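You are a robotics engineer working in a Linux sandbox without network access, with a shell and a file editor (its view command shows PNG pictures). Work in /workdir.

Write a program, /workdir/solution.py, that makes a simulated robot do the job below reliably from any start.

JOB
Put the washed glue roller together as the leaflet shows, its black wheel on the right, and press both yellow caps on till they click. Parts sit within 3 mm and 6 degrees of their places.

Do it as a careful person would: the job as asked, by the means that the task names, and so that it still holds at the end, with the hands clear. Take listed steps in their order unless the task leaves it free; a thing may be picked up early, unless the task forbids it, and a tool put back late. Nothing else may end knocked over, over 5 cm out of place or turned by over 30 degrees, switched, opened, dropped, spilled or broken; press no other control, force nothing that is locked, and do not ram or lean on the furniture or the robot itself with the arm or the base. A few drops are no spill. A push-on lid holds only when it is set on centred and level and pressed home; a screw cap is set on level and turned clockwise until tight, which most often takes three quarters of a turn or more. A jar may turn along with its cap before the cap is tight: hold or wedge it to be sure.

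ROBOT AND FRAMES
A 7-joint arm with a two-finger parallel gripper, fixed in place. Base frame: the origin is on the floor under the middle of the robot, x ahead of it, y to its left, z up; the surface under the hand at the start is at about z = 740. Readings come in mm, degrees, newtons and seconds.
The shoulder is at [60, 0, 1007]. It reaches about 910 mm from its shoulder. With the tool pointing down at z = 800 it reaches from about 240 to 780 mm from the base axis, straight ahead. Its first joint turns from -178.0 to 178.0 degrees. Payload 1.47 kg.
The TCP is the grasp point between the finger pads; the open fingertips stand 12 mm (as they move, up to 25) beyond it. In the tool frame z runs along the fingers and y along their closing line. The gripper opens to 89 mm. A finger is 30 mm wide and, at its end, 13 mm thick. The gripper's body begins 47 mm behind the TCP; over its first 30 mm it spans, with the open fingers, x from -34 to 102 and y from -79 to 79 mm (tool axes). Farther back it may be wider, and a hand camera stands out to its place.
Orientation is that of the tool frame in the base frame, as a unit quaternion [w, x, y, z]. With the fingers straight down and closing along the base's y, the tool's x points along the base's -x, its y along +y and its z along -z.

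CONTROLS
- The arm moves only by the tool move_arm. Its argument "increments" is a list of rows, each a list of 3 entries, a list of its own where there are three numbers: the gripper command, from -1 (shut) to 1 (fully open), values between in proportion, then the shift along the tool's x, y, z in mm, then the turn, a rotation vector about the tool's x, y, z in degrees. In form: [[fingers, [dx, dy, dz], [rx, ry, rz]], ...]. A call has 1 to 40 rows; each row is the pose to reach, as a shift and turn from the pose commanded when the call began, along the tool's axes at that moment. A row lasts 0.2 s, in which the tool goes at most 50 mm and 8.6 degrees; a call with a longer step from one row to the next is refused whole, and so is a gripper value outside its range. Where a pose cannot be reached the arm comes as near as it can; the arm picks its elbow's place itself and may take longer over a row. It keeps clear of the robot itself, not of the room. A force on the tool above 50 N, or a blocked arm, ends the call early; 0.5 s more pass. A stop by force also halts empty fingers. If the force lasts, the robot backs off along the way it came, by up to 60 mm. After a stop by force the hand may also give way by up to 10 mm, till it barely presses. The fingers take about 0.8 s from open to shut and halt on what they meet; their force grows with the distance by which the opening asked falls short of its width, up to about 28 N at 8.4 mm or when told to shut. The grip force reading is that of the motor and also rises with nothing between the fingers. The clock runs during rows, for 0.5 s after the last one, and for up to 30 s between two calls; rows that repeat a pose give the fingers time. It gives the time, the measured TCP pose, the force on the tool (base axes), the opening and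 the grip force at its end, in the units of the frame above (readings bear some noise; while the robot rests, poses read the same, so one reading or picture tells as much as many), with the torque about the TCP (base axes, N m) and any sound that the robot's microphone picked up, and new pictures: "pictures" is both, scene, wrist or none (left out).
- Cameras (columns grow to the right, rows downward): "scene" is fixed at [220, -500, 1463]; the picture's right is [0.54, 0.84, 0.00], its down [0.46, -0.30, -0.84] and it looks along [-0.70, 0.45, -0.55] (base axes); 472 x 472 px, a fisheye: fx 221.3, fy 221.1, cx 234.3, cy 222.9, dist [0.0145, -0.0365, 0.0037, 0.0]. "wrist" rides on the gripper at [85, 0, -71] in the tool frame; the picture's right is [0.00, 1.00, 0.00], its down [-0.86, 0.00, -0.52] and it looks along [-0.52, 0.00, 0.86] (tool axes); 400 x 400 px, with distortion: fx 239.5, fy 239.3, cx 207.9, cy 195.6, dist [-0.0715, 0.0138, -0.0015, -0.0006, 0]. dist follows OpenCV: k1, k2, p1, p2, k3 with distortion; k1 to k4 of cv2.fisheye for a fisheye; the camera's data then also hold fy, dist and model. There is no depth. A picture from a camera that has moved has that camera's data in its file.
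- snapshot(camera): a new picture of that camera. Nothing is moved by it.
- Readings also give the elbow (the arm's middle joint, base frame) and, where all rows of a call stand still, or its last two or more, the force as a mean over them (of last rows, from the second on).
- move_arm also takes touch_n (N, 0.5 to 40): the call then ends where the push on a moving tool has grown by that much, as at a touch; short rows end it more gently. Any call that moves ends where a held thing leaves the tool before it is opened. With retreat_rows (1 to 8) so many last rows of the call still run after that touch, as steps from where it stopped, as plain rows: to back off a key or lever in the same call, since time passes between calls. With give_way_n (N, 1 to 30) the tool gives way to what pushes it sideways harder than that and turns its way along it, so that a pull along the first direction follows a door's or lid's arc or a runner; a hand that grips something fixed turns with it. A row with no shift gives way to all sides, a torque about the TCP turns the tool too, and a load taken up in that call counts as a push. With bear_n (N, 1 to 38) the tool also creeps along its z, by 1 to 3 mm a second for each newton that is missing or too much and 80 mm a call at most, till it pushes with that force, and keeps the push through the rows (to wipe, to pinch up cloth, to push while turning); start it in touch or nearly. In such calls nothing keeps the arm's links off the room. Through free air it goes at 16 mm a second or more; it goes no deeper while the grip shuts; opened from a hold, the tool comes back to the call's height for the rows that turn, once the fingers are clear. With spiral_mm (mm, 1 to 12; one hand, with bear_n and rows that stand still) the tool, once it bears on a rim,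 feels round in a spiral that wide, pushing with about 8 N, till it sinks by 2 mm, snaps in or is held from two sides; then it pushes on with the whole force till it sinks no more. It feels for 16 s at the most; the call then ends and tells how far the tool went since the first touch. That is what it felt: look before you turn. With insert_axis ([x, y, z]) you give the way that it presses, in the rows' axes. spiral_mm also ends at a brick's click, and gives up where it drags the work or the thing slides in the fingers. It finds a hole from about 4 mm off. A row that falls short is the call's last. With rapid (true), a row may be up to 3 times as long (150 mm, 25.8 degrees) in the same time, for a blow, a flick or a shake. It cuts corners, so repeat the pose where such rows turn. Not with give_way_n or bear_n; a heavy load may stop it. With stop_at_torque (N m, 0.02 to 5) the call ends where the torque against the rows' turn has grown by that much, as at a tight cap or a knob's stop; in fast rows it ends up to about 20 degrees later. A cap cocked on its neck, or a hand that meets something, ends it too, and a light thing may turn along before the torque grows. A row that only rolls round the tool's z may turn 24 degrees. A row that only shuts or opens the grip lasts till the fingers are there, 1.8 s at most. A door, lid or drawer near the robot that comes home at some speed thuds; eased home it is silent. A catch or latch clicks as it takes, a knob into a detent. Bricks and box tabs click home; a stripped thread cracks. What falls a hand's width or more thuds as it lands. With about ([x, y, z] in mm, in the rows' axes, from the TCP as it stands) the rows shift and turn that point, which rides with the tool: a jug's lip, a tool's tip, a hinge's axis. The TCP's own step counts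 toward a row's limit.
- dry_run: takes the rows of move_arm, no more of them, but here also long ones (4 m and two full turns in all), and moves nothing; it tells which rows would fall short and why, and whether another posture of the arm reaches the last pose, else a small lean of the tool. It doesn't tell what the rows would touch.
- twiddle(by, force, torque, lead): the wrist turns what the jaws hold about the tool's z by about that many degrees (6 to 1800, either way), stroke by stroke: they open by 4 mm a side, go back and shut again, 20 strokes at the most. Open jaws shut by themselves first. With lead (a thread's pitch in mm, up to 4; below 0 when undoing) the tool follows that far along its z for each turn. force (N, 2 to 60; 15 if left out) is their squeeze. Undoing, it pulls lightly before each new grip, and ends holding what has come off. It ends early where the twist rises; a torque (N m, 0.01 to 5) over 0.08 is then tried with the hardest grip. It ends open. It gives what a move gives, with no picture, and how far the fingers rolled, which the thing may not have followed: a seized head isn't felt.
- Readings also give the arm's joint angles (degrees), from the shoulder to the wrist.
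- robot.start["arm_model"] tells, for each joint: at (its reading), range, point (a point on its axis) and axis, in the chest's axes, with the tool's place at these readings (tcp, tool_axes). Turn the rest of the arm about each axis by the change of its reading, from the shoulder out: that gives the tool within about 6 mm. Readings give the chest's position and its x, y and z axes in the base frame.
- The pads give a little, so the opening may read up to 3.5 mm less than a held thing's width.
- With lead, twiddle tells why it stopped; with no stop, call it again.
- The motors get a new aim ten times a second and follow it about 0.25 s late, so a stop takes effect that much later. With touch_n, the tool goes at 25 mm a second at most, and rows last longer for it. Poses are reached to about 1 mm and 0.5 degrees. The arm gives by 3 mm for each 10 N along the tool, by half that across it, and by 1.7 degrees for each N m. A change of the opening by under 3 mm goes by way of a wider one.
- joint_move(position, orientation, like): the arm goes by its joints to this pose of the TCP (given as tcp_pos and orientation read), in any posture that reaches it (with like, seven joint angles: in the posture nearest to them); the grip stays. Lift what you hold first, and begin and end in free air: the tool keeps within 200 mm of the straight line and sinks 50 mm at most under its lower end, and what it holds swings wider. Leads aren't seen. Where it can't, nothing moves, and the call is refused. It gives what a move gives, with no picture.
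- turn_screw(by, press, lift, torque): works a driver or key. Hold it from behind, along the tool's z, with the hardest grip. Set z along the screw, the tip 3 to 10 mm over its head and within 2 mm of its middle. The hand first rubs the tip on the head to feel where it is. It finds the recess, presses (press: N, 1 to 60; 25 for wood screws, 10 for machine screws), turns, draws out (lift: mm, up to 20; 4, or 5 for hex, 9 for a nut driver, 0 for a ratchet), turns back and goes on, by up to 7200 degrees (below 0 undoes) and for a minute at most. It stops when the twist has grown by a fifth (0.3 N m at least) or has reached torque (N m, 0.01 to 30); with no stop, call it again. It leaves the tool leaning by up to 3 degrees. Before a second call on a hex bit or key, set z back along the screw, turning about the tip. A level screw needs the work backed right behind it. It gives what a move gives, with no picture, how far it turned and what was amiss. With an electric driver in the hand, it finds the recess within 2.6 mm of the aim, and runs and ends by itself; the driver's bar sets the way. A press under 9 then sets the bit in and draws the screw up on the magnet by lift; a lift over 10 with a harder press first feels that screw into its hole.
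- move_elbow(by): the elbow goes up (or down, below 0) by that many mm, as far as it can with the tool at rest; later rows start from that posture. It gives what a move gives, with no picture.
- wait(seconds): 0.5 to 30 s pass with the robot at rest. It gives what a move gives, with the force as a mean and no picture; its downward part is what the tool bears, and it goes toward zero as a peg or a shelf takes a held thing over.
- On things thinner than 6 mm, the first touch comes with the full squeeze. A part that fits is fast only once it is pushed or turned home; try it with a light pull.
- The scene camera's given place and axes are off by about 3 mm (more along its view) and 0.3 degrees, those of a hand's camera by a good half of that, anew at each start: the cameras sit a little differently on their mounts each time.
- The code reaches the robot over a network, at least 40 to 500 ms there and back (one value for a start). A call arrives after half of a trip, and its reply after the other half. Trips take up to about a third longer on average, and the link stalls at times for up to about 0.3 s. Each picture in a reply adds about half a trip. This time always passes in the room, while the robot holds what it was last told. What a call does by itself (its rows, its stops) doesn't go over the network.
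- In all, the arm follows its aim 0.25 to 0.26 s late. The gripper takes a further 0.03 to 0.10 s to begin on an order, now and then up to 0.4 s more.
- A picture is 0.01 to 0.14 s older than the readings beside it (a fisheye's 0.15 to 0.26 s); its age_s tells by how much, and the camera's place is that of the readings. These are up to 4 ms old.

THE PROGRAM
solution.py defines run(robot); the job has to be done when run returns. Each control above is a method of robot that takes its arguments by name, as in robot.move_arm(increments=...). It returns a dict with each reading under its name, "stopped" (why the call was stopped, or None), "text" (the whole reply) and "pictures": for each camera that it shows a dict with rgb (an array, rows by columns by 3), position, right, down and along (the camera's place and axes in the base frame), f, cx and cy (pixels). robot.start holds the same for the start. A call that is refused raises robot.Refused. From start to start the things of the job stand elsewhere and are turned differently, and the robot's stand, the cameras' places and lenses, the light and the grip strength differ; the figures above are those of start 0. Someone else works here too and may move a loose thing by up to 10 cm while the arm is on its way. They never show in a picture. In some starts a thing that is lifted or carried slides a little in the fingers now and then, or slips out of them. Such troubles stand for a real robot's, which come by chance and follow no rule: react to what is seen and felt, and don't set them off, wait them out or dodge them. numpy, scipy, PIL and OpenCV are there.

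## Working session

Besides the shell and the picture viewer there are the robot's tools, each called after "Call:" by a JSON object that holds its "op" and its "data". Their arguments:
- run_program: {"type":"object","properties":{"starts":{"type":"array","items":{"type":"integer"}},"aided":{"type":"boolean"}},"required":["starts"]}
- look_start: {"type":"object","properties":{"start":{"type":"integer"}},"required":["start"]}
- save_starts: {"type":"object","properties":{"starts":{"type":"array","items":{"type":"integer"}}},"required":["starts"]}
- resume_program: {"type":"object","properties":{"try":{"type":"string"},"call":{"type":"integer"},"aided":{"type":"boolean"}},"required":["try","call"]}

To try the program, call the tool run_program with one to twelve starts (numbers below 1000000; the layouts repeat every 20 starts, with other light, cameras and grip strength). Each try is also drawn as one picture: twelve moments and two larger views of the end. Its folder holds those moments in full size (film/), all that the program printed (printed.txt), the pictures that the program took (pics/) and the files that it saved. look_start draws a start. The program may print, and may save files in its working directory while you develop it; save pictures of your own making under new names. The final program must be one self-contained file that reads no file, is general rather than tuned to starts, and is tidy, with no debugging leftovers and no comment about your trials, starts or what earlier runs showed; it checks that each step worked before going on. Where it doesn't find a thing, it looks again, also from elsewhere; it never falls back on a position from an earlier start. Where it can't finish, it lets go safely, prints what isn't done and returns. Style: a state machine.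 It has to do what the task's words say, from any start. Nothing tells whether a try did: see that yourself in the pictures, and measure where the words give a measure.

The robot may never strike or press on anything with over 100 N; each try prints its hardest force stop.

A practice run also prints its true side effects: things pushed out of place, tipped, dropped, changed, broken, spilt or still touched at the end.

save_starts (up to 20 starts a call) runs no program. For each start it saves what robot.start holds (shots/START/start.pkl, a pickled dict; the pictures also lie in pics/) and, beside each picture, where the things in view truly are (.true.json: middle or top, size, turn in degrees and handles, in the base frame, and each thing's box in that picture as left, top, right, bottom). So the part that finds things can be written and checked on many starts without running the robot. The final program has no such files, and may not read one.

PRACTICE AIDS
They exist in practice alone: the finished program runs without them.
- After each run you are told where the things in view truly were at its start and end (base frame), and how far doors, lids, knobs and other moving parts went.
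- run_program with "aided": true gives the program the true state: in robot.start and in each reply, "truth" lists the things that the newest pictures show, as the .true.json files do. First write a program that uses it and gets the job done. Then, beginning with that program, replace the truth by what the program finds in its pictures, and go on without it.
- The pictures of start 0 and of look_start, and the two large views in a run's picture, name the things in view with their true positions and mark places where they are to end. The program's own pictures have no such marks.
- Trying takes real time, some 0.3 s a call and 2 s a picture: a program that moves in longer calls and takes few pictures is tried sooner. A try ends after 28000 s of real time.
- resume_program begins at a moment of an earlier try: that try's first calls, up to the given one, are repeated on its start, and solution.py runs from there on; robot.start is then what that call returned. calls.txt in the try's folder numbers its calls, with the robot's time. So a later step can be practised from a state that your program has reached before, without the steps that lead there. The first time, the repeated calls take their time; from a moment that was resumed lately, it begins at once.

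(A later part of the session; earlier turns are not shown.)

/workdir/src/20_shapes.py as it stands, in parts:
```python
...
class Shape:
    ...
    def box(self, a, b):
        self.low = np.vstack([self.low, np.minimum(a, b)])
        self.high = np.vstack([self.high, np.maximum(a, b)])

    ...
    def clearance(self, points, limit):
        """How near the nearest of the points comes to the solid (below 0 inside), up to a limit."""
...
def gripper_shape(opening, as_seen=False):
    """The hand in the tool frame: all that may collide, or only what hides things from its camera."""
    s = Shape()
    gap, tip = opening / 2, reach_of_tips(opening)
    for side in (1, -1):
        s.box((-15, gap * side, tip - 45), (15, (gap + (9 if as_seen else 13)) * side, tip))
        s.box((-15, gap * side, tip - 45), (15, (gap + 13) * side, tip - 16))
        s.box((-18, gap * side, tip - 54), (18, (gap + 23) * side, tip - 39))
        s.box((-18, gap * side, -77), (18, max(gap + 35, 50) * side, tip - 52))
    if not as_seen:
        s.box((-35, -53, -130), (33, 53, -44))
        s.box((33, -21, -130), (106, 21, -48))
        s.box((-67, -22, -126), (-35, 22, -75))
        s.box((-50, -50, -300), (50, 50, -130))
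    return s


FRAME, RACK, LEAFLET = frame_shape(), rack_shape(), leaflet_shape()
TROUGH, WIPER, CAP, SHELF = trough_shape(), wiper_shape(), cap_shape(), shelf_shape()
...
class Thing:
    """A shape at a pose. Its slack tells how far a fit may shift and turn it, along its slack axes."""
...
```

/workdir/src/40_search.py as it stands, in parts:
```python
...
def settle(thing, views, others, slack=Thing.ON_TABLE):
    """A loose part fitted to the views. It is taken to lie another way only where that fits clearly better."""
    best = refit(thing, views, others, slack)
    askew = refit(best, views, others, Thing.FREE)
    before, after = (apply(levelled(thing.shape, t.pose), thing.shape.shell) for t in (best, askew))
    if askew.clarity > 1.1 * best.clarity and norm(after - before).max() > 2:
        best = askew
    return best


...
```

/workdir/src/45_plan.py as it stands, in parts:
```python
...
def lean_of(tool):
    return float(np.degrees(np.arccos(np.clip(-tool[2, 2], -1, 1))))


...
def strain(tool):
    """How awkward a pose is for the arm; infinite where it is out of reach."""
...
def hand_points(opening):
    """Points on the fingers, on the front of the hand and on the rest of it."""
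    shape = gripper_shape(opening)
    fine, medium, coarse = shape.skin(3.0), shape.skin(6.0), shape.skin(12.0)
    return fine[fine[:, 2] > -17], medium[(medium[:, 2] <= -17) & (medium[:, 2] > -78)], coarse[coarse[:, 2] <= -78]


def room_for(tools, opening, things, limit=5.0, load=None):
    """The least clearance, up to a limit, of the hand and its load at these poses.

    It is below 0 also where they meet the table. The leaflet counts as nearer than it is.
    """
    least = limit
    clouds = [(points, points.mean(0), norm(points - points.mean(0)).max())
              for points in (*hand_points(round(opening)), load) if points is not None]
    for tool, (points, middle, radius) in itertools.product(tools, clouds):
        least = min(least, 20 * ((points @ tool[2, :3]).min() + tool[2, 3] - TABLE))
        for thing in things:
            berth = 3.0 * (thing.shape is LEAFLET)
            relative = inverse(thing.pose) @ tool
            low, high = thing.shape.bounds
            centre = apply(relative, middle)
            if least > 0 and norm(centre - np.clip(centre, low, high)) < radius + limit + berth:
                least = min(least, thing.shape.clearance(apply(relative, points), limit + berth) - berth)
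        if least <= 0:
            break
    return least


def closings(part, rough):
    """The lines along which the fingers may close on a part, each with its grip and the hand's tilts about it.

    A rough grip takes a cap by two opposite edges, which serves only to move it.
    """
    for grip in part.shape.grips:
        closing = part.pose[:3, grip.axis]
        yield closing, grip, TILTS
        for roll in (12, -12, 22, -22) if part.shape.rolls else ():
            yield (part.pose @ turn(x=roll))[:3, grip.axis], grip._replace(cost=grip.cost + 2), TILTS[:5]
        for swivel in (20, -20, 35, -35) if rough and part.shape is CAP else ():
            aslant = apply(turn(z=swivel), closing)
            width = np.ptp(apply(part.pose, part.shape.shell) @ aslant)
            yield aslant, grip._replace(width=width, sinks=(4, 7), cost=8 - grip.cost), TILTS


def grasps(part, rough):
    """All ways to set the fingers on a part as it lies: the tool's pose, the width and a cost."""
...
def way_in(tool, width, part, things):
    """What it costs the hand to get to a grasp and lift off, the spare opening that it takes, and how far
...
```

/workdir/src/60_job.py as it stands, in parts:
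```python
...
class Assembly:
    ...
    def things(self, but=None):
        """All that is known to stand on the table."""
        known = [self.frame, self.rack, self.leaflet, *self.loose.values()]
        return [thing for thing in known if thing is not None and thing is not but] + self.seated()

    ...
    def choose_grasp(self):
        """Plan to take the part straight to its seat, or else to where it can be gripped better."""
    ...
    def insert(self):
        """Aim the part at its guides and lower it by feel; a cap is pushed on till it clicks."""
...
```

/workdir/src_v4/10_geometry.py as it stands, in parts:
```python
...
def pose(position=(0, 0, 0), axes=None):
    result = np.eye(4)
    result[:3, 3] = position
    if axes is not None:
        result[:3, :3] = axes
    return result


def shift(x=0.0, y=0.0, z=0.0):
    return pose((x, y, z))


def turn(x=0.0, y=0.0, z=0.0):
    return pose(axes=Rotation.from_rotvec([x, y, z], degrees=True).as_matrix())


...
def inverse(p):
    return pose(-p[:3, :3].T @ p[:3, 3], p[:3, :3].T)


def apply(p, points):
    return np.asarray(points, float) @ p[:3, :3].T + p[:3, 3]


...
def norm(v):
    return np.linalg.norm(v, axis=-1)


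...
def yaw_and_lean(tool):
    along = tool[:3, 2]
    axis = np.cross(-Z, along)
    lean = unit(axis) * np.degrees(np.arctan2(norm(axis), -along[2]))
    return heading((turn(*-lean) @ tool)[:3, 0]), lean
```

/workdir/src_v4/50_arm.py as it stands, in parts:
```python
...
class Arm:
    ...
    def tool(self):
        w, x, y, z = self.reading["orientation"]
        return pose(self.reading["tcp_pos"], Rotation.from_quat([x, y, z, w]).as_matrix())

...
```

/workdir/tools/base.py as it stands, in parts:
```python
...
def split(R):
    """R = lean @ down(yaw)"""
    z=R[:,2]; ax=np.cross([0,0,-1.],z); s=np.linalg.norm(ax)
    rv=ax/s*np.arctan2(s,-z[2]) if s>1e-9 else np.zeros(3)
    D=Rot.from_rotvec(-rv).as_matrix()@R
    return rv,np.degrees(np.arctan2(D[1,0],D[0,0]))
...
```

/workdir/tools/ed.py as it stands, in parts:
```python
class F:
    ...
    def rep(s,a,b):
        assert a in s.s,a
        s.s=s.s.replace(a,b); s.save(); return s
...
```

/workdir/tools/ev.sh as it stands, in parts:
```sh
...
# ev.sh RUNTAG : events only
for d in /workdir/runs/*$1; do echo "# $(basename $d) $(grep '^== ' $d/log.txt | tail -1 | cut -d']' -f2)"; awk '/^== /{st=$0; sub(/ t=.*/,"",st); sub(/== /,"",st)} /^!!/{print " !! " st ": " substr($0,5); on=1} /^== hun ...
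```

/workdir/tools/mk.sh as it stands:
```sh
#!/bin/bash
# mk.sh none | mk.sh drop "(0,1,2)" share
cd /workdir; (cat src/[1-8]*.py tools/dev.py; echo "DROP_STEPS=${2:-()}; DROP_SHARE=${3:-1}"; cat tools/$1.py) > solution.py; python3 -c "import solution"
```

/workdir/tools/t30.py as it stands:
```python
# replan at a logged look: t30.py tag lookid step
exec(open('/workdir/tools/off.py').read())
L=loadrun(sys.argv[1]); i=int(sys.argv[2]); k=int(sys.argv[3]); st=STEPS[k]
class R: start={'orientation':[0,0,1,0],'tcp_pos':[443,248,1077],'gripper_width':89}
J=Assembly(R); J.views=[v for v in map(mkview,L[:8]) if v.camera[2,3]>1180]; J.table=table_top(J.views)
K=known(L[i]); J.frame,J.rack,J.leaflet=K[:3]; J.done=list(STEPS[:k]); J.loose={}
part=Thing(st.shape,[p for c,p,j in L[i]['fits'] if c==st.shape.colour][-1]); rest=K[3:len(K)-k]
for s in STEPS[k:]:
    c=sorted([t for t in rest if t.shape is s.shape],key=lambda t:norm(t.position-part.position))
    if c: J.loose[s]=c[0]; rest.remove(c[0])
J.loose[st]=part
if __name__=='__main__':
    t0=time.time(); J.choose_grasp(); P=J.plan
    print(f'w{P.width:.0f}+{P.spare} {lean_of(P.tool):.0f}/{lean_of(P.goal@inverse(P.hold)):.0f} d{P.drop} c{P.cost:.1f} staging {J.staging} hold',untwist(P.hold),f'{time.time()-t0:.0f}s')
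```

View /workdir/out/a.png

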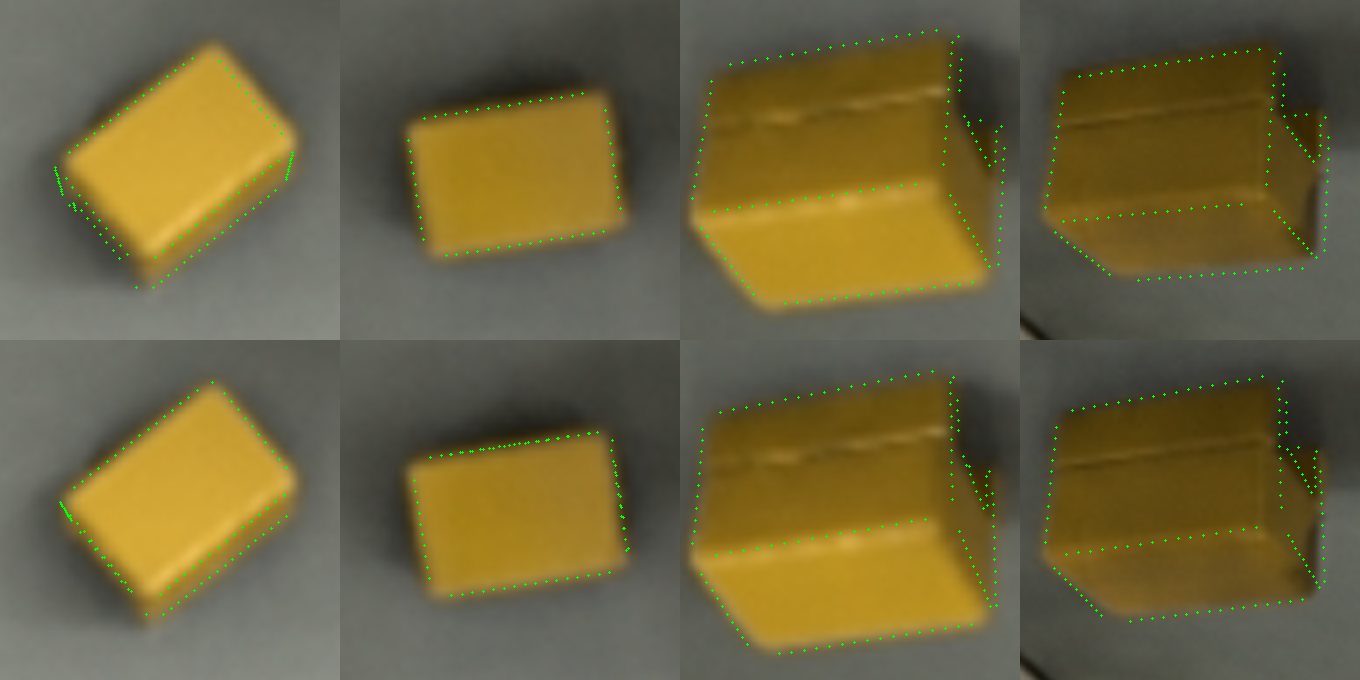

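```bash
cd /workdir && export OMP_NUM_THREADS=1 OPENBLAS_NUM_THREADS=1; python3 - <<'E'
import sys,re; sys.path.insert(0,'/workdir/tools')
from ed import F
F('src/40_search.py').rep('norm(after - before).max() > 2:','norm(after - before).max() > (3.5 if best.sure else 2):')
f=F('src/45_plan.py')
f.rep('''    """The least clearance, up to a limit, of the hand and its load at these poses.

    It is below 0 also where they meet the table. The leaflet counts as nearer than it is.
    """''','''    """The least clearance, up to a limit, of the hand and its load at these poses; below 0 also in the table."""''')
f.rep('''            berth = 3.0 * (thing.shape is LEAFLET)
''','').rep('< radius + limit + berth:','< radius + limit:').rep('limit + berth) - berth)','limit))')
E
cat > /tmp/r.py <<'E'
import sys; sys.argv=['','024_start31','9','4']; __name__='x'
exec(open('/workdir/tools/t30.py').read())
g=np.random.default_rng(0); lf=J.leaflet.pose
for k in range(10):
    J.loose[st]=Thing(CAP,shift(*(np.array([384,738,749.8])+g.normal(0,1,3)*(1,1,0)))@turn(z=-120+g.normal(0,1.5))); J.leaflet.pose=shift(*g.normal(0,1.5,2))@lf
    try: J.choose_grasp(); P=J.plan; print(f'w{P.width:.0f}+{P.spare} {lean_of(P.tool):.0f}/{lean_of(P.goal@inverse(P.hold)):.0f} c{P.cost:.1f} st {J.staging} z{P.tool[2,3]:.0f}',end=' | ')
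    except Trouble as e: print(e)
E
python3 /tmp/r.py
```

```text
w32+9 30/30 c15.9 st True z775 | w32+9 30/30 c16.1 st True z775 | w28+9 24/24 c10.2 st False z780 | w32+9 30/30 c15.8 st True z775 | w32+9 30/30 c16.0 st True z775 | w28+9 24/24 c11.0 st False z780 | w32+9 30/30 c16.3 st True z775 | w32+9 30/30 c16.0 st True z775 | w32+9 30/30 c16.2 st True z775 | w28+9 24/24 c12.2 st False z783 | 
```

```bash
cd /workdir && export OMP_NUM_THREADS=1 OPENBLAS_NUM_THREADS=1; cat > /tmp/r.py <<'E'
import sys; sys.argv=['','024_start31','9','4']; __name__='x'
exec(open('/workdir/tools/t30.py').read())
p=Thing(CAP,shift(384,738,749.8)@turn(z=-120)); print(apply(inverse(J.leaflet.pose@turn(x=30)),p.position))
for tool,w,c in grasps(p,False):
    s=strain(tool)
    if w==28 and s<np.inf and c<3.1:
        cl=[[round(LEAFLET.clearance(apply(inverse(J.leaflet.pose)@tool@shift(z=-b),pts),20),1) for pts in hand_points(37)] for b in (0,20,45)]
        print(round(lean_of(tool)),round(yaw_and_lean(tool)[0]),f'{s:.1f}',np.array(cl).tolist(),way_in(tool,w,p,J.things(but=part)))
E
python3 /tmp/r.py
```

```text
[-266.33   68.28    9.73]
24 60 1.3 [[10.9, -2.5, 5.8], [9.6, -1.3, 20.0], [11.3, 2.5, 20.0]] (inf, 0, 0)
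30 60 0.2 [[10.8, -3.0, 13.5], [9.1, -1.2, 20.0], [11.5, 8.6, 20.0]] (inf, 0, 0)
37 60 0.2 [[10.6, -3.0, 20.0], [8.6, -1.3, 20.0], [11.9, 14.0, 20.0]] (inf, 0, 0)
45 60 1.5 [[10.4, -3.6, 20.0], [8.1, -1.2, 20.0], [14.1, 17.7, 20.0]] (inf, 0, 0)
53 60 2.9 [[10.3, -4.1, 20.0], [7.7, 1.4, 20.0], [16.9, 20.0, 20.0]] (inf, 0, 0)
60 60 4.0 [[10.4, -4.9, 20.0], [7.5, 3.3, 20.0], [16.6, 20.0, 20.0]] (inf, 0, 0)
```

```bash
cd /workdir && export OMP_NUM_THREADS=1 OPENBLAS_NUM_THREADS=1; python3 - <<'E'
import sys,re; sys.path.insert(0,'/workdir/tools')
from ed import F
F('src/20_shapes.py').rep('''        s.box((-35, -53, -130), (33, 53, -44))
''','''        s.box((-22, -52, -130), (22, 52, -44))
        s.box((-35, -40, -130), (33, 40, -44))
''')
F('src/45_plan.py').rep('(20, -20, 35, -35)','(9, -9, 18, -18, 35, -35)').rep('cost=8 - grip.cost','cost=8 - grip.cost + abs(swivel) / 4').rep('A rough grip takes a cap by two opposite edges, which serves only to move it.','A rough grip takes a cap aslant, which serves only to move it.')
E
cat > /tmp/r.py <<'E'
import sys; sys.argv=['','024_start31','9','4']; __name__='x'
exec(open('/workdir/tools/t30.py').read())
g=np.random.default_rng(0); lf=J.leaflet.pose
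for k in range(10):
    J.loose[st]=Thing(CAP,shift(*(np.array([384,738,749.8])+g.normal(0,1,3)*(1,1,0)))@turn(z=-120+g.normal(0,1.5))); J.leaflet.pose=shift(*g.normal(0,1.5,2))@lf
    try: J.choose_grasp(); P=J.plan; print(f'w{P.width:.0f}+{P.spare} {lean_of(P.tool):.0f}/{lean_of(P.goal@inverse(P.hold)):.0f} c{P.cost:.1f} st {J.staging} z{P.tool[2,3]:.0f}',end=' | ')
    except Trouble as e: print(e)
E
python3 /tmp/r.py; bash tools/mk.sh skip "(4,5)" 1
```

```text
w30+9 24/24 c17.2 st True z774 | w30+9 24/24 c17.4 st True z774 | w28+9 24/24 c10.2 st False z780 | w30+9 24/24 c17.6 st True z774 | w30+9 24/24 c17.2 st True z774 | w28+9 24/24 c11.0 st False z780 | w30+9 24/24 c18.3 st True z774 | w30+9 24/24 c17.3 st True z774 | w30+9 24/24 c17.4 st True z774 | w28+9 24/24 c12.2 st False z783 | 
```

Call:
{"op": "run_program", "data": {"starts": [31,51,71,111,11], "aided": true}}

```text
start 31: the program ran to its end; ended at 221 s after 105 calls; force stops 0; side effects: none; picture: runs/025_start31/film.png
truly, at the start (base frame, mm): roller frame middle [359.0, 425.0, 793.0], turned 41.0 degrees; glue trough middle [177.0, 544.0, 754.0], turned -61.0 degrees; glue wiper middle [578.0, 308.0, 774.0], turned -48.0 degrees; brass roller middle [490.0, 208.0, 778.0], turned -45.0 degrees; rubber roller middle [540.0, 271.0, 774.0], turned -45.0 degrees; feed shelf middle [238.0, 670.0, 745.0], turned -115.0 degrees; bearing cap middle [384.0, 738.0, 750.0], turned -120.0 degrees; bearing cap middle [315.0, 557.0, 750.0], turned -127.0 degrees; roller leaflet middle [607.0, 590.0, 873.0], turned -40.0 degrees
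truly, at the end (base frame, mm): roller frame middle [359.0, 425.0, 793.0], turned 41.0 degrees; glue trough middle [177.0, 544.0, 754.0], turned -61.0 degrees; glue wiper middle [578.0, 308.0, 774.0], turned -48.0 degrees; brass roller middle [490.0, 208.0, 778.0], turned -45.0 degrees; rubber roller middle [540.0, 271.0, 774.0], turned -45.0 degrees; feed shelf middle [238.0, 670.0, 745.0], turned -115.0 degrees; bearing cap middle [404.0, 483.0, 849.0], turned -139.0 degrees; bearing cap middle [296.0, 388.0, 849.0], turned -139.0 degrees
The glue roller is put together.

start 51: the program ran to its end; ended at 211 s after 116 calls; force stops 0; side effects: none; picture: runs/025_start51/film.png
truly, at the start (base frame, mm): roller frame middle [359.0, 425.0, 793.0], turned 41.0 degrees; glue trough middle [177.0, 544.0, 754.0], turned -61.0 degrees; glue wiper middle [578.0, 308.0, 774.0], turned -48.0 degrees; brass roller middle [490.0, 208.0, 778.0], turned -45.0 degrees; rubber roller middle [540.0, 271.0, 774.0], turned -45.0 degrees; feed shelf middle [238.0, 670.0, 745.0], turned -115.0 degrees; bearing cap middle [384.0, 738.0, 750.0], turned -120.0 degrees; bearing cap middle [315.0, 557.0, 750.0], turned -127.0 degrees; roller leaflet middle [607.0, 590.0, 873.0], turned -40.0 degrees
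truly, at the end (base frame, mm): roller frame middle [359.0, 425.0, 793.0], turned 41.0 degrees; glue trough middle [177.0, 544.0, 754.0], turned -61.0 degrees; glue wiper middle [578.0, 308.0, 774.0], turned -48.0 degrees; brass roller middle [490.0, 208.0, 778.0], turned -45.0 degrees; rubber roller middle [540.0, 271.0, 774.0], turned -45.0 degrees; feed shelf middle [238.0, 670.0, 745.0], turned -115.0 degrees; bearing cap middle [404.0, 483.0, 849.0], turned -139.0 degrees; bearing cap middle [296.0, 388.0, 849.0], turned -139.0 degrees
right cap: it has turned in the fingers
The glue roller is put together.

start 71: the program ran to its end; ended at 230 s after 127 calls; force stops 0; side effects: none; picture: runs/025_start71/film.png
truly, at the start (base frame, mm): roller frame middle [359.0, 425.0, 793.0], turned 41.0 degrees; glue trough middle [177.0, 544.0, 754.0], turned -61.0 degrees; glue wiper middle [578.0, 308.0, 774.0], turned -48.0 degrees; brass roller middle [490.0, 208.0, 778.0], turned -45.0 degrees; rubber roller middle [540.0, 271.0, 774.0], turned -45.0 degrees; feed shelf middle [238.0, 670.0, 745.0], turned -115.0 degrees; bearing cap middle [384.0, 738.0, 750.0], turned -120.0 degrees; bearing cap middle [315.0, 557.0, 750.0], turned -127.0 degrees
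truly, at the end (base frame, mm): roller frame middle [359.0, 425.0, 793.0], turned 41.0 degrees; glue trough middle [177.0, 544.0, 754.0], turned -61.0 degrees; glue wiper middle [578.0, 308.0, 774.0], turned -48.0 degrees; brass roller middle [490.0, 208.0, 778.0], turned -45.0 degrees; rubber roller middle [540.0, 271.0, 774.0], turned -45.0 degrees; feed shelf middle [238.0, 670.0, 745.0], turned -115.0 degrees; bearing cap middle [404.0, 483.0, 849.0], turned 41.0 degrees; bearing cap middle [296.0, 388.0, 849.0], turned -139.0 degrees
right cap: it is not where it was
The glue roller is put together.

start 111: the program ran to its end; ended at 233 s after 109 calls; force stops 0; side effects: none; picture: runs/025_start111/film.png
truly, at the start (base frame, mm): roller frame middle [359.0, 425.0, 793.0], turned 41.0 degrees; glue trough middle [177.0, 544.0, 754.0], turned -61.0 degrees; glue wiper middle [578.0, 308.0, 774.0], turned -48.0 degrees; brass roller middle [490.0, 208.0, 778.0], turned -45.0 degrees; rubber roller middle [540.0, 271.0, 774.0], turned -45.0 degrees; feed shelf middle [238.0, 670.0, 745.0], turned -115.0 degrees; bearing cap middle [384.0, 738.0, 750.0], turned -120.0 degrees; bearing cap middle [315.0, 557.0, 750.0], turned -127.0 degrees
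truly, at the end (base frame, mm): roller frame middle [359.0, 425.0, 793.0], turned 41.0 degrees; glue trough middle [177.0, 544.0, 754.0], turned -61.0 degrees; glue wiper middle [578.0, 308.0, 774.0], turned -48.0 degrees; brass roller middle [490.0, 208.0, 778.0], turned -45.0 degrees; rubber roller middle [540.0, 271.0, 774.0], turned -45.0 degrees; feed shelf middle [238.0, 670.0, 745.0], turned -115.0 degrees; bearing cap middle [404.0, 483.0, 849.0], turned -139.0 degrees; bearing cap middle [296.0, 388.0, 849.0], turned -139.0 degrees
right cap: it has turned in the fingers
The glue roller is put together.

start 11: the program ran to its end; ended at 206 s after 111 calls; force stops 0; side effects: none; picture: runs/025_start11/film.png
truly, at the start (base frame, mm): roller frame middle [359.0, 425.0, 793.0], turned 41.0 degrees; glue trough middle [177.0, 544.0, 754.0], turned -61.0 degrees; glue wiper middle [578.0, 308.0, 774.0], turned -48.0 degrees; brass roller middle [490.0, 208.0, 778.0], turned -45.0 degrees; rubber roller middle [540.0, 271.0, 774.0], turned -45.0 degrees; feed shelf middle [238.0, 670.0, 745.0], turned -115.0 degrees; bearing cap middle [384.0, 738.0, 750.0], turned -120.0 degrees; bearing cap middle [315.0, 557.0, 750.0], turned -127.0 degrees
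truly, at the end (base frame, mm): roller frame middle [359.0, 425.0, 793.0], turned 41.0 degrees; glue trough middle [177.0, 544.0, 754.0], turned -61.0 degrees; glue wiper middle [578.0, 308.0, 774.0], turned -48.0 degrees; brass roller middle [490.0, 208.0, 778.0], turned -45.0 degrees; rubber roller middle [540.0, 271.0, 774.0], turned -45.0 degrees; feed shelf middle [238.0, 670.0, 745.0], turned -115.0 degrees; bearing cap middle [404.0, 483.0, 849.0], turned -139.0 degrees; bearing cap middle [296.0, 388.0, 849.0], turned -139.0 degrees
The glue roller is put together.
```

```bash
cd /workdir && for s in 31 51 71 111 11; do echo "# $s"; grep -E "plan w|!!|SWUNG" runs/025_start$s/log.txt | sed -e 's/  */ /g' -e 's/\.[0-9]\{5,\}//' | cut -c1-110; grep -E "give_way.*lift" runs/025_start$s/log.txt | grep -o "w=[0-9.]*" | tr '\n' ' '; echo; done
```

```text
# 31
 plan w=30+9 lean=24/24 drop=0 cost=17.5 staging=True at=[379. 736. 774.] goalup=[0. 0. 1.]
 plan w=20+20 lean=0/0 drop=0 cost=0.0 staging=False at=[433. 338. 771.] goalup=[0. 0. 1.]
 plan w=20+20 lean=0/0 drop=0 cost=0.0 staging=False at=[316. 556. 771.] goalup=[0. 0. 1.]
w=28.0 w=19.3 w=19.4 
# 51
 plan w=30+9 lean=24/24 drop=0 cost=17.1 staging=True at=[379. 737. 774.] goalup=[0. 0. 1.]
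 hand #12 SWUNG [-17.5 -0. 0.7 -0.1 64.3 0.1]
!! Trouble('it has turned in the fingers')
 plan w=20+20 lean=0/0 drop=0 cost=0.0 staging=False at=[433. 340. 771.] goalup=[0. 0. 1.]
 plan w=20+20 lean=0/0 drop=0 cost=0.0 staging=False at=[316. 556. 771.] goalup=[0. 0. 1.]
w=28.2 w=28.2 w=19.6 w=19.6 
# 71
 plan w=28+9 lean=24/24 drop=0 cost=10.8 staging=False at=[378. 735. 780.] goalup=[-0. 0. 1.]
!! Trouble('it is not where it was')
 plan w=33+9 lean=53/51 drop=0 cost=37.3 staging=True at=[416. 779. 778.] goalup=[0. 0. 1.]
 plan w=20+20 lean=0/0 drop=0 cost=0.0 staging=False at=[100. 533. 771.] goalup=[ 0. -0. 1.]
 plan w=20+20 lean=0/0 drop=0 cost=0.0 staging=False at=[315. 556. 771.] goalup=[0. 0. 1.]
w=34.0 w=19.5 w=19.5 
# 111
 plan w=30+9 lean=24/24 drop=0 cost=16.5 staging=True at=[378. 736. 774.] goalup=[0. 0. 1.]
 hand #12 SWUNG [-19.3 -0.1 2.4 -0.1 59.4 0.1]
!! Trouble('it has turned in the fingers')
 plan w=20+14 lean=0/0 drop=0 cost=0.5 staging=False at=[123. 501. 771.] goalup=[-0. 0. 1.]
 plan w=20+20 lean=0/0 drop=0 cost=0.0 staging=False at=[315. 556. 771.] goalup=[0. 0. 1.]
w=28.3 w=28.3 w=19.7 w=19.5 
# 11
 plan w=30+9 lean=24/24 drop=0 cost=16.8 staging=True at=[379. 736. 774.] goalup=[0. 0. 1.]
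 plan w=20+20 lean=0/0 drop=0 cost=0.0 staging=False at=[113. 507. 771.] goalup=[0. 0. 1.]
 plan w=20+20 lean=0/0 drop=0 cost=0.0 staging=False at=[315. 557. 771.] goalup=[0. 0. 1.]
w=28.2 w=19.8 w=19.7 
```

```bash
cd /workdir && bash tools/mk.sh none; cat > tools/ok.py <<'E'
# ok.py RUN : judge from the last truth seen in the log
import sys,glob,pickle,numpy as np
for d in sorted(glob.glob(f'/workdir/runs/{sys.argv[1]}_*')): print(d[-11:],open(d+'/printed.txt').read().strip().split('\n')[-1][:80])
E
```

```text
(no output)
```

Call:
{"op": "run_program", "data": {"starts": [60,61,62,63,64,65,66,67,68,69,70,72], "aided": true}}

```text
start 60: the program ran to its end; ended at 526 s after 254 calls; force stops 0; side effects: none; picture: runs/026_start60/film.png
truly, at the start (base frame, mm): roller frame middle [237.0, 458.0, 793.0], turned -79.0 degrees; glue trough middle [17.0, 522.0, 754.0], turned -16.0 degrees; glue wiper middle [451.0, 324.0, 774.0], turned -45.0 degrees; brass roller middle [348.0, 208.0, 778.0], turned -45.0 degrees; rubber roller middle [399.0, 271.0, 774.0], turned -45.0 degrees; feed shelf middle [104.0, 681.0, 745.0], turned 80.0 degrees; bearing cap middle [209.0, 727.0, 750.0], turned -132.0 degrees; bearing cap middle [219.0, 644.0, 750.0], turned 38.0 degrees; roller leaflet middle [485.0, 595.0, 873.0], turned -45.0 degrees
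truly, at the end (base frame, mm): roller frame middle [237.0, 458.0, 793.0], turned -79.0 degrees; glue trough middle [251.0, 461.0, 766.0], turned -79.0 degrees; glue wiper middle [274.0, 465.0, 814.0], turned -79.0 degrees; brass roller middle [252.0, 452.0, 796.0], turned -79.0 degrees; rubber roller middle [251.0, 460.0, 828.0], turned 100.0 degrees; feed shelf middle [195.0, 450.0, 811.0], turned 100.0 degrees; bearing cap middle [264.0, 390.0, 849.0], turned 101.0 degrees; bearing cap middle [237.0, 532.0, 849.0], turned -80.0 degrees; roller leaflet middle [485.0, 595.0, 873.0], turned -45.0 degrees
The glue roller is put together.

start 61: the program ran to its end; ended at 694 s after 286 calls; force stops 0; side effects: none; picture: runs/026_start61/film.png
truly, at the start (base frame, mm): roller frame middle [416.0, 96.0, 793.0], turned -80.0 degrees; glue trough middle [335.0, 295.0, 754.0], turned -117.0 degrees; glue wiper middle [458.0, -143.0, 765.0], turned -79.0 degrees; brass roller middle [344.0, -149.0, 778.0], turned -90.0 degrees; rubber roller middle [424.0, -140.0, 774.0], turned -90.0 degrees; feed shelf middle [433.0, 305.0, 745.0], turned -90.0 degrees; bearing cap middle [492.0, 397.0, 750.0], turned 66.0 degrees; bearing cap middle [517.0, 327.0, 750.0], turned 44.0 degrees; roller leaflet middle [664.0, 200.0, 873.0], turned -93.0 degrees
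truly, at the end (base frame, mm): roller frame middle [416.0, 96.0, 793.0], turned -80.0 degrees; glue trough middle [430.0, 99.0, 766.0], turned 100.0 degrees; glue wiper middle [454.0, 102.0, 814.0], turned -80.0 degrees; brass roller middle [431.0, 89.0, 796.0], turned -80.0 degrees; rubber roller middle [429.0, 98.0, 828.0], turned 100.0 degrees; feed shelf middle [374.0, 89.0, 811.0], turned -80.0 degrees; bearing cap middle [442.0, 27.0, 849.0], turned 100.0 degrees; bearing cap middle [416.0, 169.0, 849.0], turned -80.0 degrees; roller leaflet middle [664.0, 200.0, 873.0], turned -93.0 degrees
trough: it is not where it was
The glue roller is put together.

start 62: the program ran to its end; ended at 546 s after 287 calls; force stops 0; side effects: none; picture: runs/026_start62/film.png
truly, at the start (base frame, mm): roller frame middle [355.0, 400.0, 793.0], turned 29.0 degrees; glue trough middle [175.0, 481.0, 754.0], turned -72.0 degrees; glue wiper middle [622.0, 286.0, 774.0], turned -53.0 degrees; brass roller middle [525.0, 173.0, 778.0], turned -45.0 degrees; rubber roller middle [575.0, 236.0, 774.0], turned -45.0 degrees; feed shelf middle [339.0, 627.0, 745.0], turned -38.0 degrees; bearing cap middle [267.0, 564.0, 750.0], turned 97.0 degrees; bearing cap middle [230.0, 686.0, 750.0], turned -158.0 degrees
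truly, at the end (base frame, mm): roller frame middle [355.0, 400.0, 793.0], turned 29.0 degrees; glue trough middle [347.0, 412.0, 766.0], turned -152.0 degrees; glue wiper middle [336.0, 434.0, 814.0], turned 29.0 degrees; brass roller middle [357.0, 417.0, 796.0], turned 29.0 degrees; rubber roller middle [348.0, 413.0, 828.0], turned 29.0 degrees; feed shelf middle [375.0, 363.0, 811.0], turned -151.0 degrees; bearing cap middle [285.0, 378.0, 849.0], turned -151.0 degrees; bearing cap middle [412.0, 447.0, 849.0], turned -151.0 degrees; roller leaflet middle [632.0, 586.0, 873.0], turned -54.0 degrees
right cap: it slipped out of the fingers
The glue roller is put together.

start 63: the program ran to its end; ended at 536 s after 267 calls; force stops 0; side effects: none; picture: runs/026_start63/film.png
truly, at the start (base frame, mm): roller frame middle [357.0, 379.0, 793.0], turned 147.0 degrees; glue trough middle [234.0, 505.0, 754.0], turned -137.0 degrees; glue wiper middle [593.0, 324.0, 774.0], turned -45.0 degrees; brass roller middle [490.0, 208.0, 778.0], turned -45.0 degrees; rubber roller middle [540.0, 271.0, 774.0], turned -45.0 degrees; feed shelf middle [484.0, 478.0, 745.0], turned -39.0 degrees; bearing cap middle [201.0, 598.0, 750.0], turned 2.0 degrees; bearing cap middle [353.0, 550.0, 750.0], turned 27.0 degrees
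truly, at the end (base frame, mm): roller frame middle [357.0, 379.0, 793.0], turned 147.0 degrees; glue trough middle [350.0, 368.0, 766.0], turned 147.0 degrees; glue wiper middle [337.0, 348.0, 814.0], turned -33.0 degrees; brass roller middle [342.0, 373.0, 796.0], turned 147.0 degrees; rubber roller middle [349.0, 368.0, 828.0], turned -33.0 degrees; feed shelf middle [379.0, 415.0, 811.0], turned -33.0 degrees; bearing cap middle [289.0, 407.0, 849.0], turned -33.0 degrees; bearing cap middle [410.0, 329.0, 849.0], turned -33.0 degrees; roller leaflet middle [570.0, 652.0, 873.0], turned -36.0 degrees
The glue roller is put together.

start 64: the program ran to its end; ended at 555 s after 285 calls; force stops 0; side effects: none; picture: runs/026_start64/film.png
truly, at the start (base frame, mm): roller frame middle [428.0, 67.0, 793.0], turned -83.0 degrees; glue trough middle [368.0, 325.0, 754.0], turned 163.0 degrees; glue wiper middle [498.0, -190.0, 774.0], turned -90.0 degrees; brass roller middle [344.0, -199.0, 778.0], turned -90.0 degrees; rubber roller middle [424.0, -190.0, 774.0], turned -90.0 degrees; feed shelf middle [512.0, 362.0, 745.0], turned -117.0 degrees; bearing cap middle [473.0, 265.0, 750.0], turned 29.0 degrees; metal spacer middle [462.0, -509.0, 755.0], turned -90.0 degrees; letter o block middle [398.0, -509.0, 757.0], turned -90.0 degrees; letter w block middle [334.0, -509.0, 757.0], turned -88.0 degrees; letter f block middle [462.0, -565.0, 757.0], turned -89.0 degrees; letter a block middle [398.0, -565.0, 757.0], turned -90.0 degrees; letter e block middle [334.0, -565.0, 757.0], turned -87.0 degrees; roller leaflet middle [705.0, 17.0, 873.0], turned -96.0 degrees; letter u block middle [462.0, -621.0, 757.0], turned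 -89.0 degrees; letter e block middle [398.0, -621.0, 757.0], turned -88.0 degrees
truly, at the end (base frame, mm): roller frame middle [428.0, 67.0, 793.0], turned -83.0 degrees; glue trough middle [441.0, 68.0, 766.0], turned 98.0 degrees; glue wiper middle [466.0, 71.0, 814.0], turned -83.0 degrees; brass roller middle [442.0, 59.0, 796.0], turned -83.0 degrees; rubber roller middle [441.0, 69.0, 828.0], turned -82.0 degrees; feed shelf middle [385.0, 61.0, 811.0], turned 97.0 degrees; bearing cap middle [432.0, 140.0, 849.0], turned -83.0 degrees; bearing cap middle [450.0, -3.0, 849.0], turned -83.0 degrees; roller leaflet middle [705.0, 17.0, 873.0], turned -96.0 degrees
right cap: it is not where it was
The glue roller is put together.

start 65: the program ran to its end; ended at 540 s after 264 calls; force stops 0; side effects: none; picture: runs/026_start65/film.png
truly, at the start (base frame, mm): roller frame middle [389.0, -26.0, 793.0], turned -97.0 degrees; glue trough middle [336.0, 273.0, 754.0], turned 69.0 degrees; glue wiper middle [498.0, -240.0, 774.0], turned -90.0 degrees; brass roller middle [344.0, -249.0, 778.0], turned -90.0 degrees; rubber roller middle [424.0, -240.0, 774.0], turned -90.0 degrees; feed shelf middle [507.0, 288.0, 745.0], turned -85.0 degrees; bearing cap middle [439.0, 217.0, 750.0], turned -69.0 degrees; bearing cap middle [467.0, 143.0, 750.0], turned -132.0 degrees; roller leaflet middle [686.0, 55.0, 873.0], turned -93.0 degrees
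truly, at the end (base frame, mm): roller frame middle [389.0, -26.0, 793.0], turned -97.0 degrees; glue trough middle [403.0, -27.0, 766.0], turned -97.0 degrees; glue wiper middle [426.0, -31.0, 814.0], turned -97.0 degrees; brass roller middle [401.0, -37.0, 796.0], turned -97.0 degrees; rubber roller middle [402.0, -26.0, 828.0], turned -97.0 degrees; feed shelf middle [346.0, -21.0, 811.0], turned -97.0 degrees; bearing cap middle [411.0, 44.0, 849.0], turned -97.0 degrees; bearing cap middle [393.0, -99.0, 849.0], turned -97.0 degrees; roller leaflet middle [686.0, 55.0, 873.0], turned -93.0 degrees
The glue roller is put together.

start 66: the program ran to its end; ended at 637 s after 288 calls; force stops 0; side effects: none; picture: runs/026_start66/film.png
truly, at the start (base frame, mm): roller frame middle [522.0, 122.0, 793.0], turned -2.0 degrees; glue trough middle [471.0, 378.0, 754.0], turned -77.0 degrees; glue wiper middle [606.0, -87.0, 774.0], turned -92.0 degrees; brass roller middle [494.0, -99.0, 778.0], turned -90.0 degrees; rubber roller middle [574.0, -90.0, 774.0], turned -90.0 degrees; feed shelf middle [604.0, 416.0, 745.0], turned -102.0 degrees; bearing cap middle [755.0, 434.0, 750.0], turned -49.0 degrees; bearing cap middle [571.0, 254.0, 750.0], turned 128.0 degrees
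truly, at the end (base frame, mm): roller frame middle [522.0, 122.0, 793.0], turned -2.0 degrees; glue trough middle [523.0, 136.0, 766.0], turned 178.0 degrees; glue wiper middle [524.0, 161.0, 814.0], turned -2.0 degrees; brass roller middle [532.0, 135.0, 796.0], turned -2.0 degrees; rubber roller middle [523.0, 136.0, 828.0], turned -3.0 degrees; feed shelf middle [521.0, 80.0, 811.0], turned 178.0 degrees; bearing cap middle [451.0, 139.0, 850.0], turned -1.0 degrees; bearing cap middle [595.0, 133.0, 849.0], turned 177.0 degrees; roller leaflet middle [858.0, 89.0, 873.0], turned -83.0 degrees
trough: it is not where it was
The glue roller is put together.

start 67: the program ran to its end; ended at 524 s after 268 calls; force stops 0; side effects: none; picture: runs/026_start67/film.png
truly, at the start (base frame, mm): roller frame middle [307.0, 409.0, 793.0], turned -31.0 degrees; glue trough middle [85.0, 459.0, 754.0], turned -67.0 degrees; glue wiper middle [522.0, 253.0, 774.0], turned -45.0 degrees; brass roller middle [419.0, 138.0, 778.0], turned -45.0 degrees; rubber roller middle [469.0, 201.0, 774.0], turned -45.0 degrees; feed shelf middle [145.0, 536.0, 745.0], turned -46.0 degrees; bearing cap middle [198.0, 643.0, 750.0], turned 154.0 degrees; bearing cap middle [231.0, 704.0, 750.0], turned -152.0 degrees
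truly, at the end (base frame, mm): roller frame middle [307.0, 409.0, 793.0], turned -31.0 degrees; glue trough middle [315.0, 421.0, 766.0], turned 149.0 degrees; glue wiper middle [327.0, 442.0, 814.0], turned -31.0 degrees; brass roller middle [322.0, 416.0, 796.0], turned -30.0 degrees; rubber roller middle [315.0, 421.0, 828.0], turned 149.0 degrees; feed shelf middle [286.0, 373.0, 811.0], turned 149.0 degrees; bearing cap middle [376.0, 385.0, 849.0], turned 149.0 degrees; bearing cap middle [252.0, 458.0, 849.0], turned 150.0 degrees; roller leaflet middle [534.0, 537.0, 873.0], turned -39.0 degrees
The glue roller is put together.

start 68: the program ran to its end; ended at 580 s after 254 calls; force stops 0; side effects: none; picture: runs/026_start68/film.png
truly, at the start (base frame, mm): roller frame middle [278.0, 406.0, 793.0], turned -37.0 degrees; glue trough middle [33.0, 598.0, 754.0], turned 174.0 degrees; glue wiper middle [516.0, 314.0, 774.0], turned -58.0 degrees; brass roller middle [419.0, 208.0, 778.0], turned -45.0 degrees; rubber roller middle [469.0, 271.0, 774.0], turned -45.0 degrees; feed shelf middle [176.0, 533.0, 745.0], turned 34.0 degrees; bearing cap middle [127.0, 711.0, 750.0], turned -9.0 degrees; bearing cap middle [324.0, 629.0, 750.0], turned 56.0 degrees
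truly, at the end (base frame, mm): roller frame middle [278.0, 406.0, 793.0], turned -37.0 degrees; glue trough middle [286.0, 417.0, 766.0], turned 143.0 degrees; glue wiper middle [300.0, 436.0, 814.0], turned -37.0 degrees; brass roller middle [293.0, 411.0, 796.0], turned -37.0 degrees; rubber roller middle [286.0, 417.0, 828.0], turned -37.0 degrees; feed shelf middle [252.0, 372.0, 811.0], turned 143.0 degrees; bearing cap middle [228.0, 460.0, 849.0], turned -37.0 degrees; bearing cap middle [343.0, 373.0, 849.0], turned -37.0 degrees
The glue roller is put together.

start 69: the program ran to its end; ended at 556 s after 277 calls; force stops 0; side effects: none; picture: runs/026_start69/film.png
truly, at the start (base frame, mm): roller frame middle [332.0, 447.0, 793.0], turned -17.0 degrees; glue trough middle [16.0, 578.0, 754.0], turned 150.0 degrees; glue wiper middle [522.0, 324.0, 774.0], turned -45.0 degrees; brass roller middle [419.0, 208.0, 778.0], turned -45.0 degrees; rubber roller middle [469.0, 271.0, 774.0], turned -45.0 degrees; feed shelf middle [80.0, 649.0, 745.0], turned 139.0 degrees; bearing cap middle [246.0, 671.0, 750.0], turned -102.0 degrees; bearing cap middle [188.0, 513.0, 750.0], turned 89.0 degrees
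truly, at the end (base frame, mm): roller frame middle [332.0, 447.0, 793.0], turned -17.0 degrees; glue trough middle [336.0, 459.0, 766.0], turned -17.0 degrees; glue wiper middle [343.0, 483.0, 814.0], turned -17.0 degrees; brass roller middle [345.0, 457.0, 796.0], turned -17.0 degrees; rubber roller middle [335.0, 460.0, 828.0], turned -17.0 degrees; feed shelf middle [319.0, 407.0, 811.0], turned -17.0 degrees; bearing cap middle [404.0, 439.0, 849.0], turned -17.0 degrees; bearing cap middle [267.0, 480.0, 849.0], turned -17.0 degrees; roller leaflet middle [571.0, 602.0, 873.0], turned -49.0 degrees
The glue roller is put together.

start 70: the program ran to its end; ended at 540 s after 269 calls; force stops 0; side effects: none; picture: runs/026_start70/film.png
truly, at the start (base frame, mm): roller frame middle [285.0, 324.0, 793.0], turned 158.0 degrees; glue trough middle [92.0, 450.0, 754.0], turned 113.0 degrees; glue wiper middle [557.0, 218.0, 774.0], turned -45.0 degrees; brass roller middle [454.0, 102.0, 778.0], turned -45.0 degrees; rubber roller middle [505.0, 165.0, 774.0], turned -45.0 degrees; feed shelf middle [174.0, 556.0, 745.0], turned -161.0 degrees; bearing cap middle [317.0, 711.0, 750.0], turned -81.0 degrees; bearing cap middle [314.0, 504.0, 750.0], turned 27.0 degrees; roller leaflet middle [513.0, 536.0, 873.0], turned -48.0 degrees
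truly, at the end (base frame, mm): roller frame middle [285.0, 324.0, 793.0], turned 159.0 degrees; glue trough middle [281.0, 311.0, 766.0], turned -22.0 degrees; glue wiper middle [271.0, 289.0, 814.0], turned -21.0 degrees; brass roller middle [271.0, 315.0, 796.0], turned 158.0 degrees; rubber roller middle [281.0, 311.0, 828.0], turned 159.0 degrees; feed shelf middle [300.0, 363.0, 811.0], turned 158.0 degrees; bearing cap middle [213.0, 338.0, 849.0], turned 159.0 degrees; bearing cap middle [347.0, 285.0, 849.0], turned -22.0 degrees; roller leaflet middle [513.0, 536.0, 873.0], turned -48.0 degrees
The glue roller is put together.

start 72: the program ran to its end; ended at 632 s after 313 calls; force stops 0; side effects: none; picture: runs/026_start72/film.png
truly, at the start (base frame, mm): roller frame middle [437.0, 76.0, 793.0], turned -34.0 degrees; glue trough middle [332.0, 374.0, 754.0], turned -48.0 degrees; glue wiper middle [498.0, -140.0, 774.0], turned -90.0 degrees; brass roller middle [344.0, -149.0, 778.0], turned -90.0 degrees; rubber roller middle [424.0, -140.0, 774.0], turned -90.0 degrees; feed shelf middle [480.0, 369.0, 745.0], turned 75.0 degrees; metal spacer middle [462.0, -459.0, 755.0], turned -90.0 degrees; letter o block middle [398.0, -459.0, 757.0], turned -90.0 degrees; letter w block middle [334.0, -459.0, 757.0], turned -88.0 degrees; letter f block middle [462.0, -515.0, 757.0], turned -89.0 degrees; letter a block middle [398.0, -515.0, 757.0], turned -90.0 degrees; letter e block middle [334.0, -515.0, 757.0], turned -87.0 degrees; letter u block middle [462.0, -571.0, 757.0], turned -89.0 degrees; letter e block middle [398.0, -571.0, 757.0], turned -88.0 degrees; roller leaflet middle [679.0, -39.0, 873.0],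 turned -85.0 degrees; letter e block middle [334.0, -571.0, 757.0], turned -94.0 degrees
truly, at the end (base frame, mm): roller frame middle [437.0, 77.0, 793.0], turned -34.0 degrees; glue trough middle [444.0, 88.0, 766.0], turned 145.0 degrees; glue wiper middle [458.0, 108.0, 814.0], turned -34.0 degrees; brass roller middle [453.0, 82.0, 796.0], turned -34.0 degrees; rubber roller middle [444.0, 88.0, 828.0], turned -34.0 degrees; feed shelf middle [413.0, 41.0, 811.0], turned -34.0 degrees; bearing cap middle [504.0, 47.0, 849.0], turned 145.0 degrees; bearing cap middle [385.0, 128.0, 849.0], turned 145.0 degrees; roller leaflet middle [679.0, -39.0, 873.0], turned -85.0 degrees
rubber roller: it did not go in
shelf: it is not where it was
The glue roller is put together.
```

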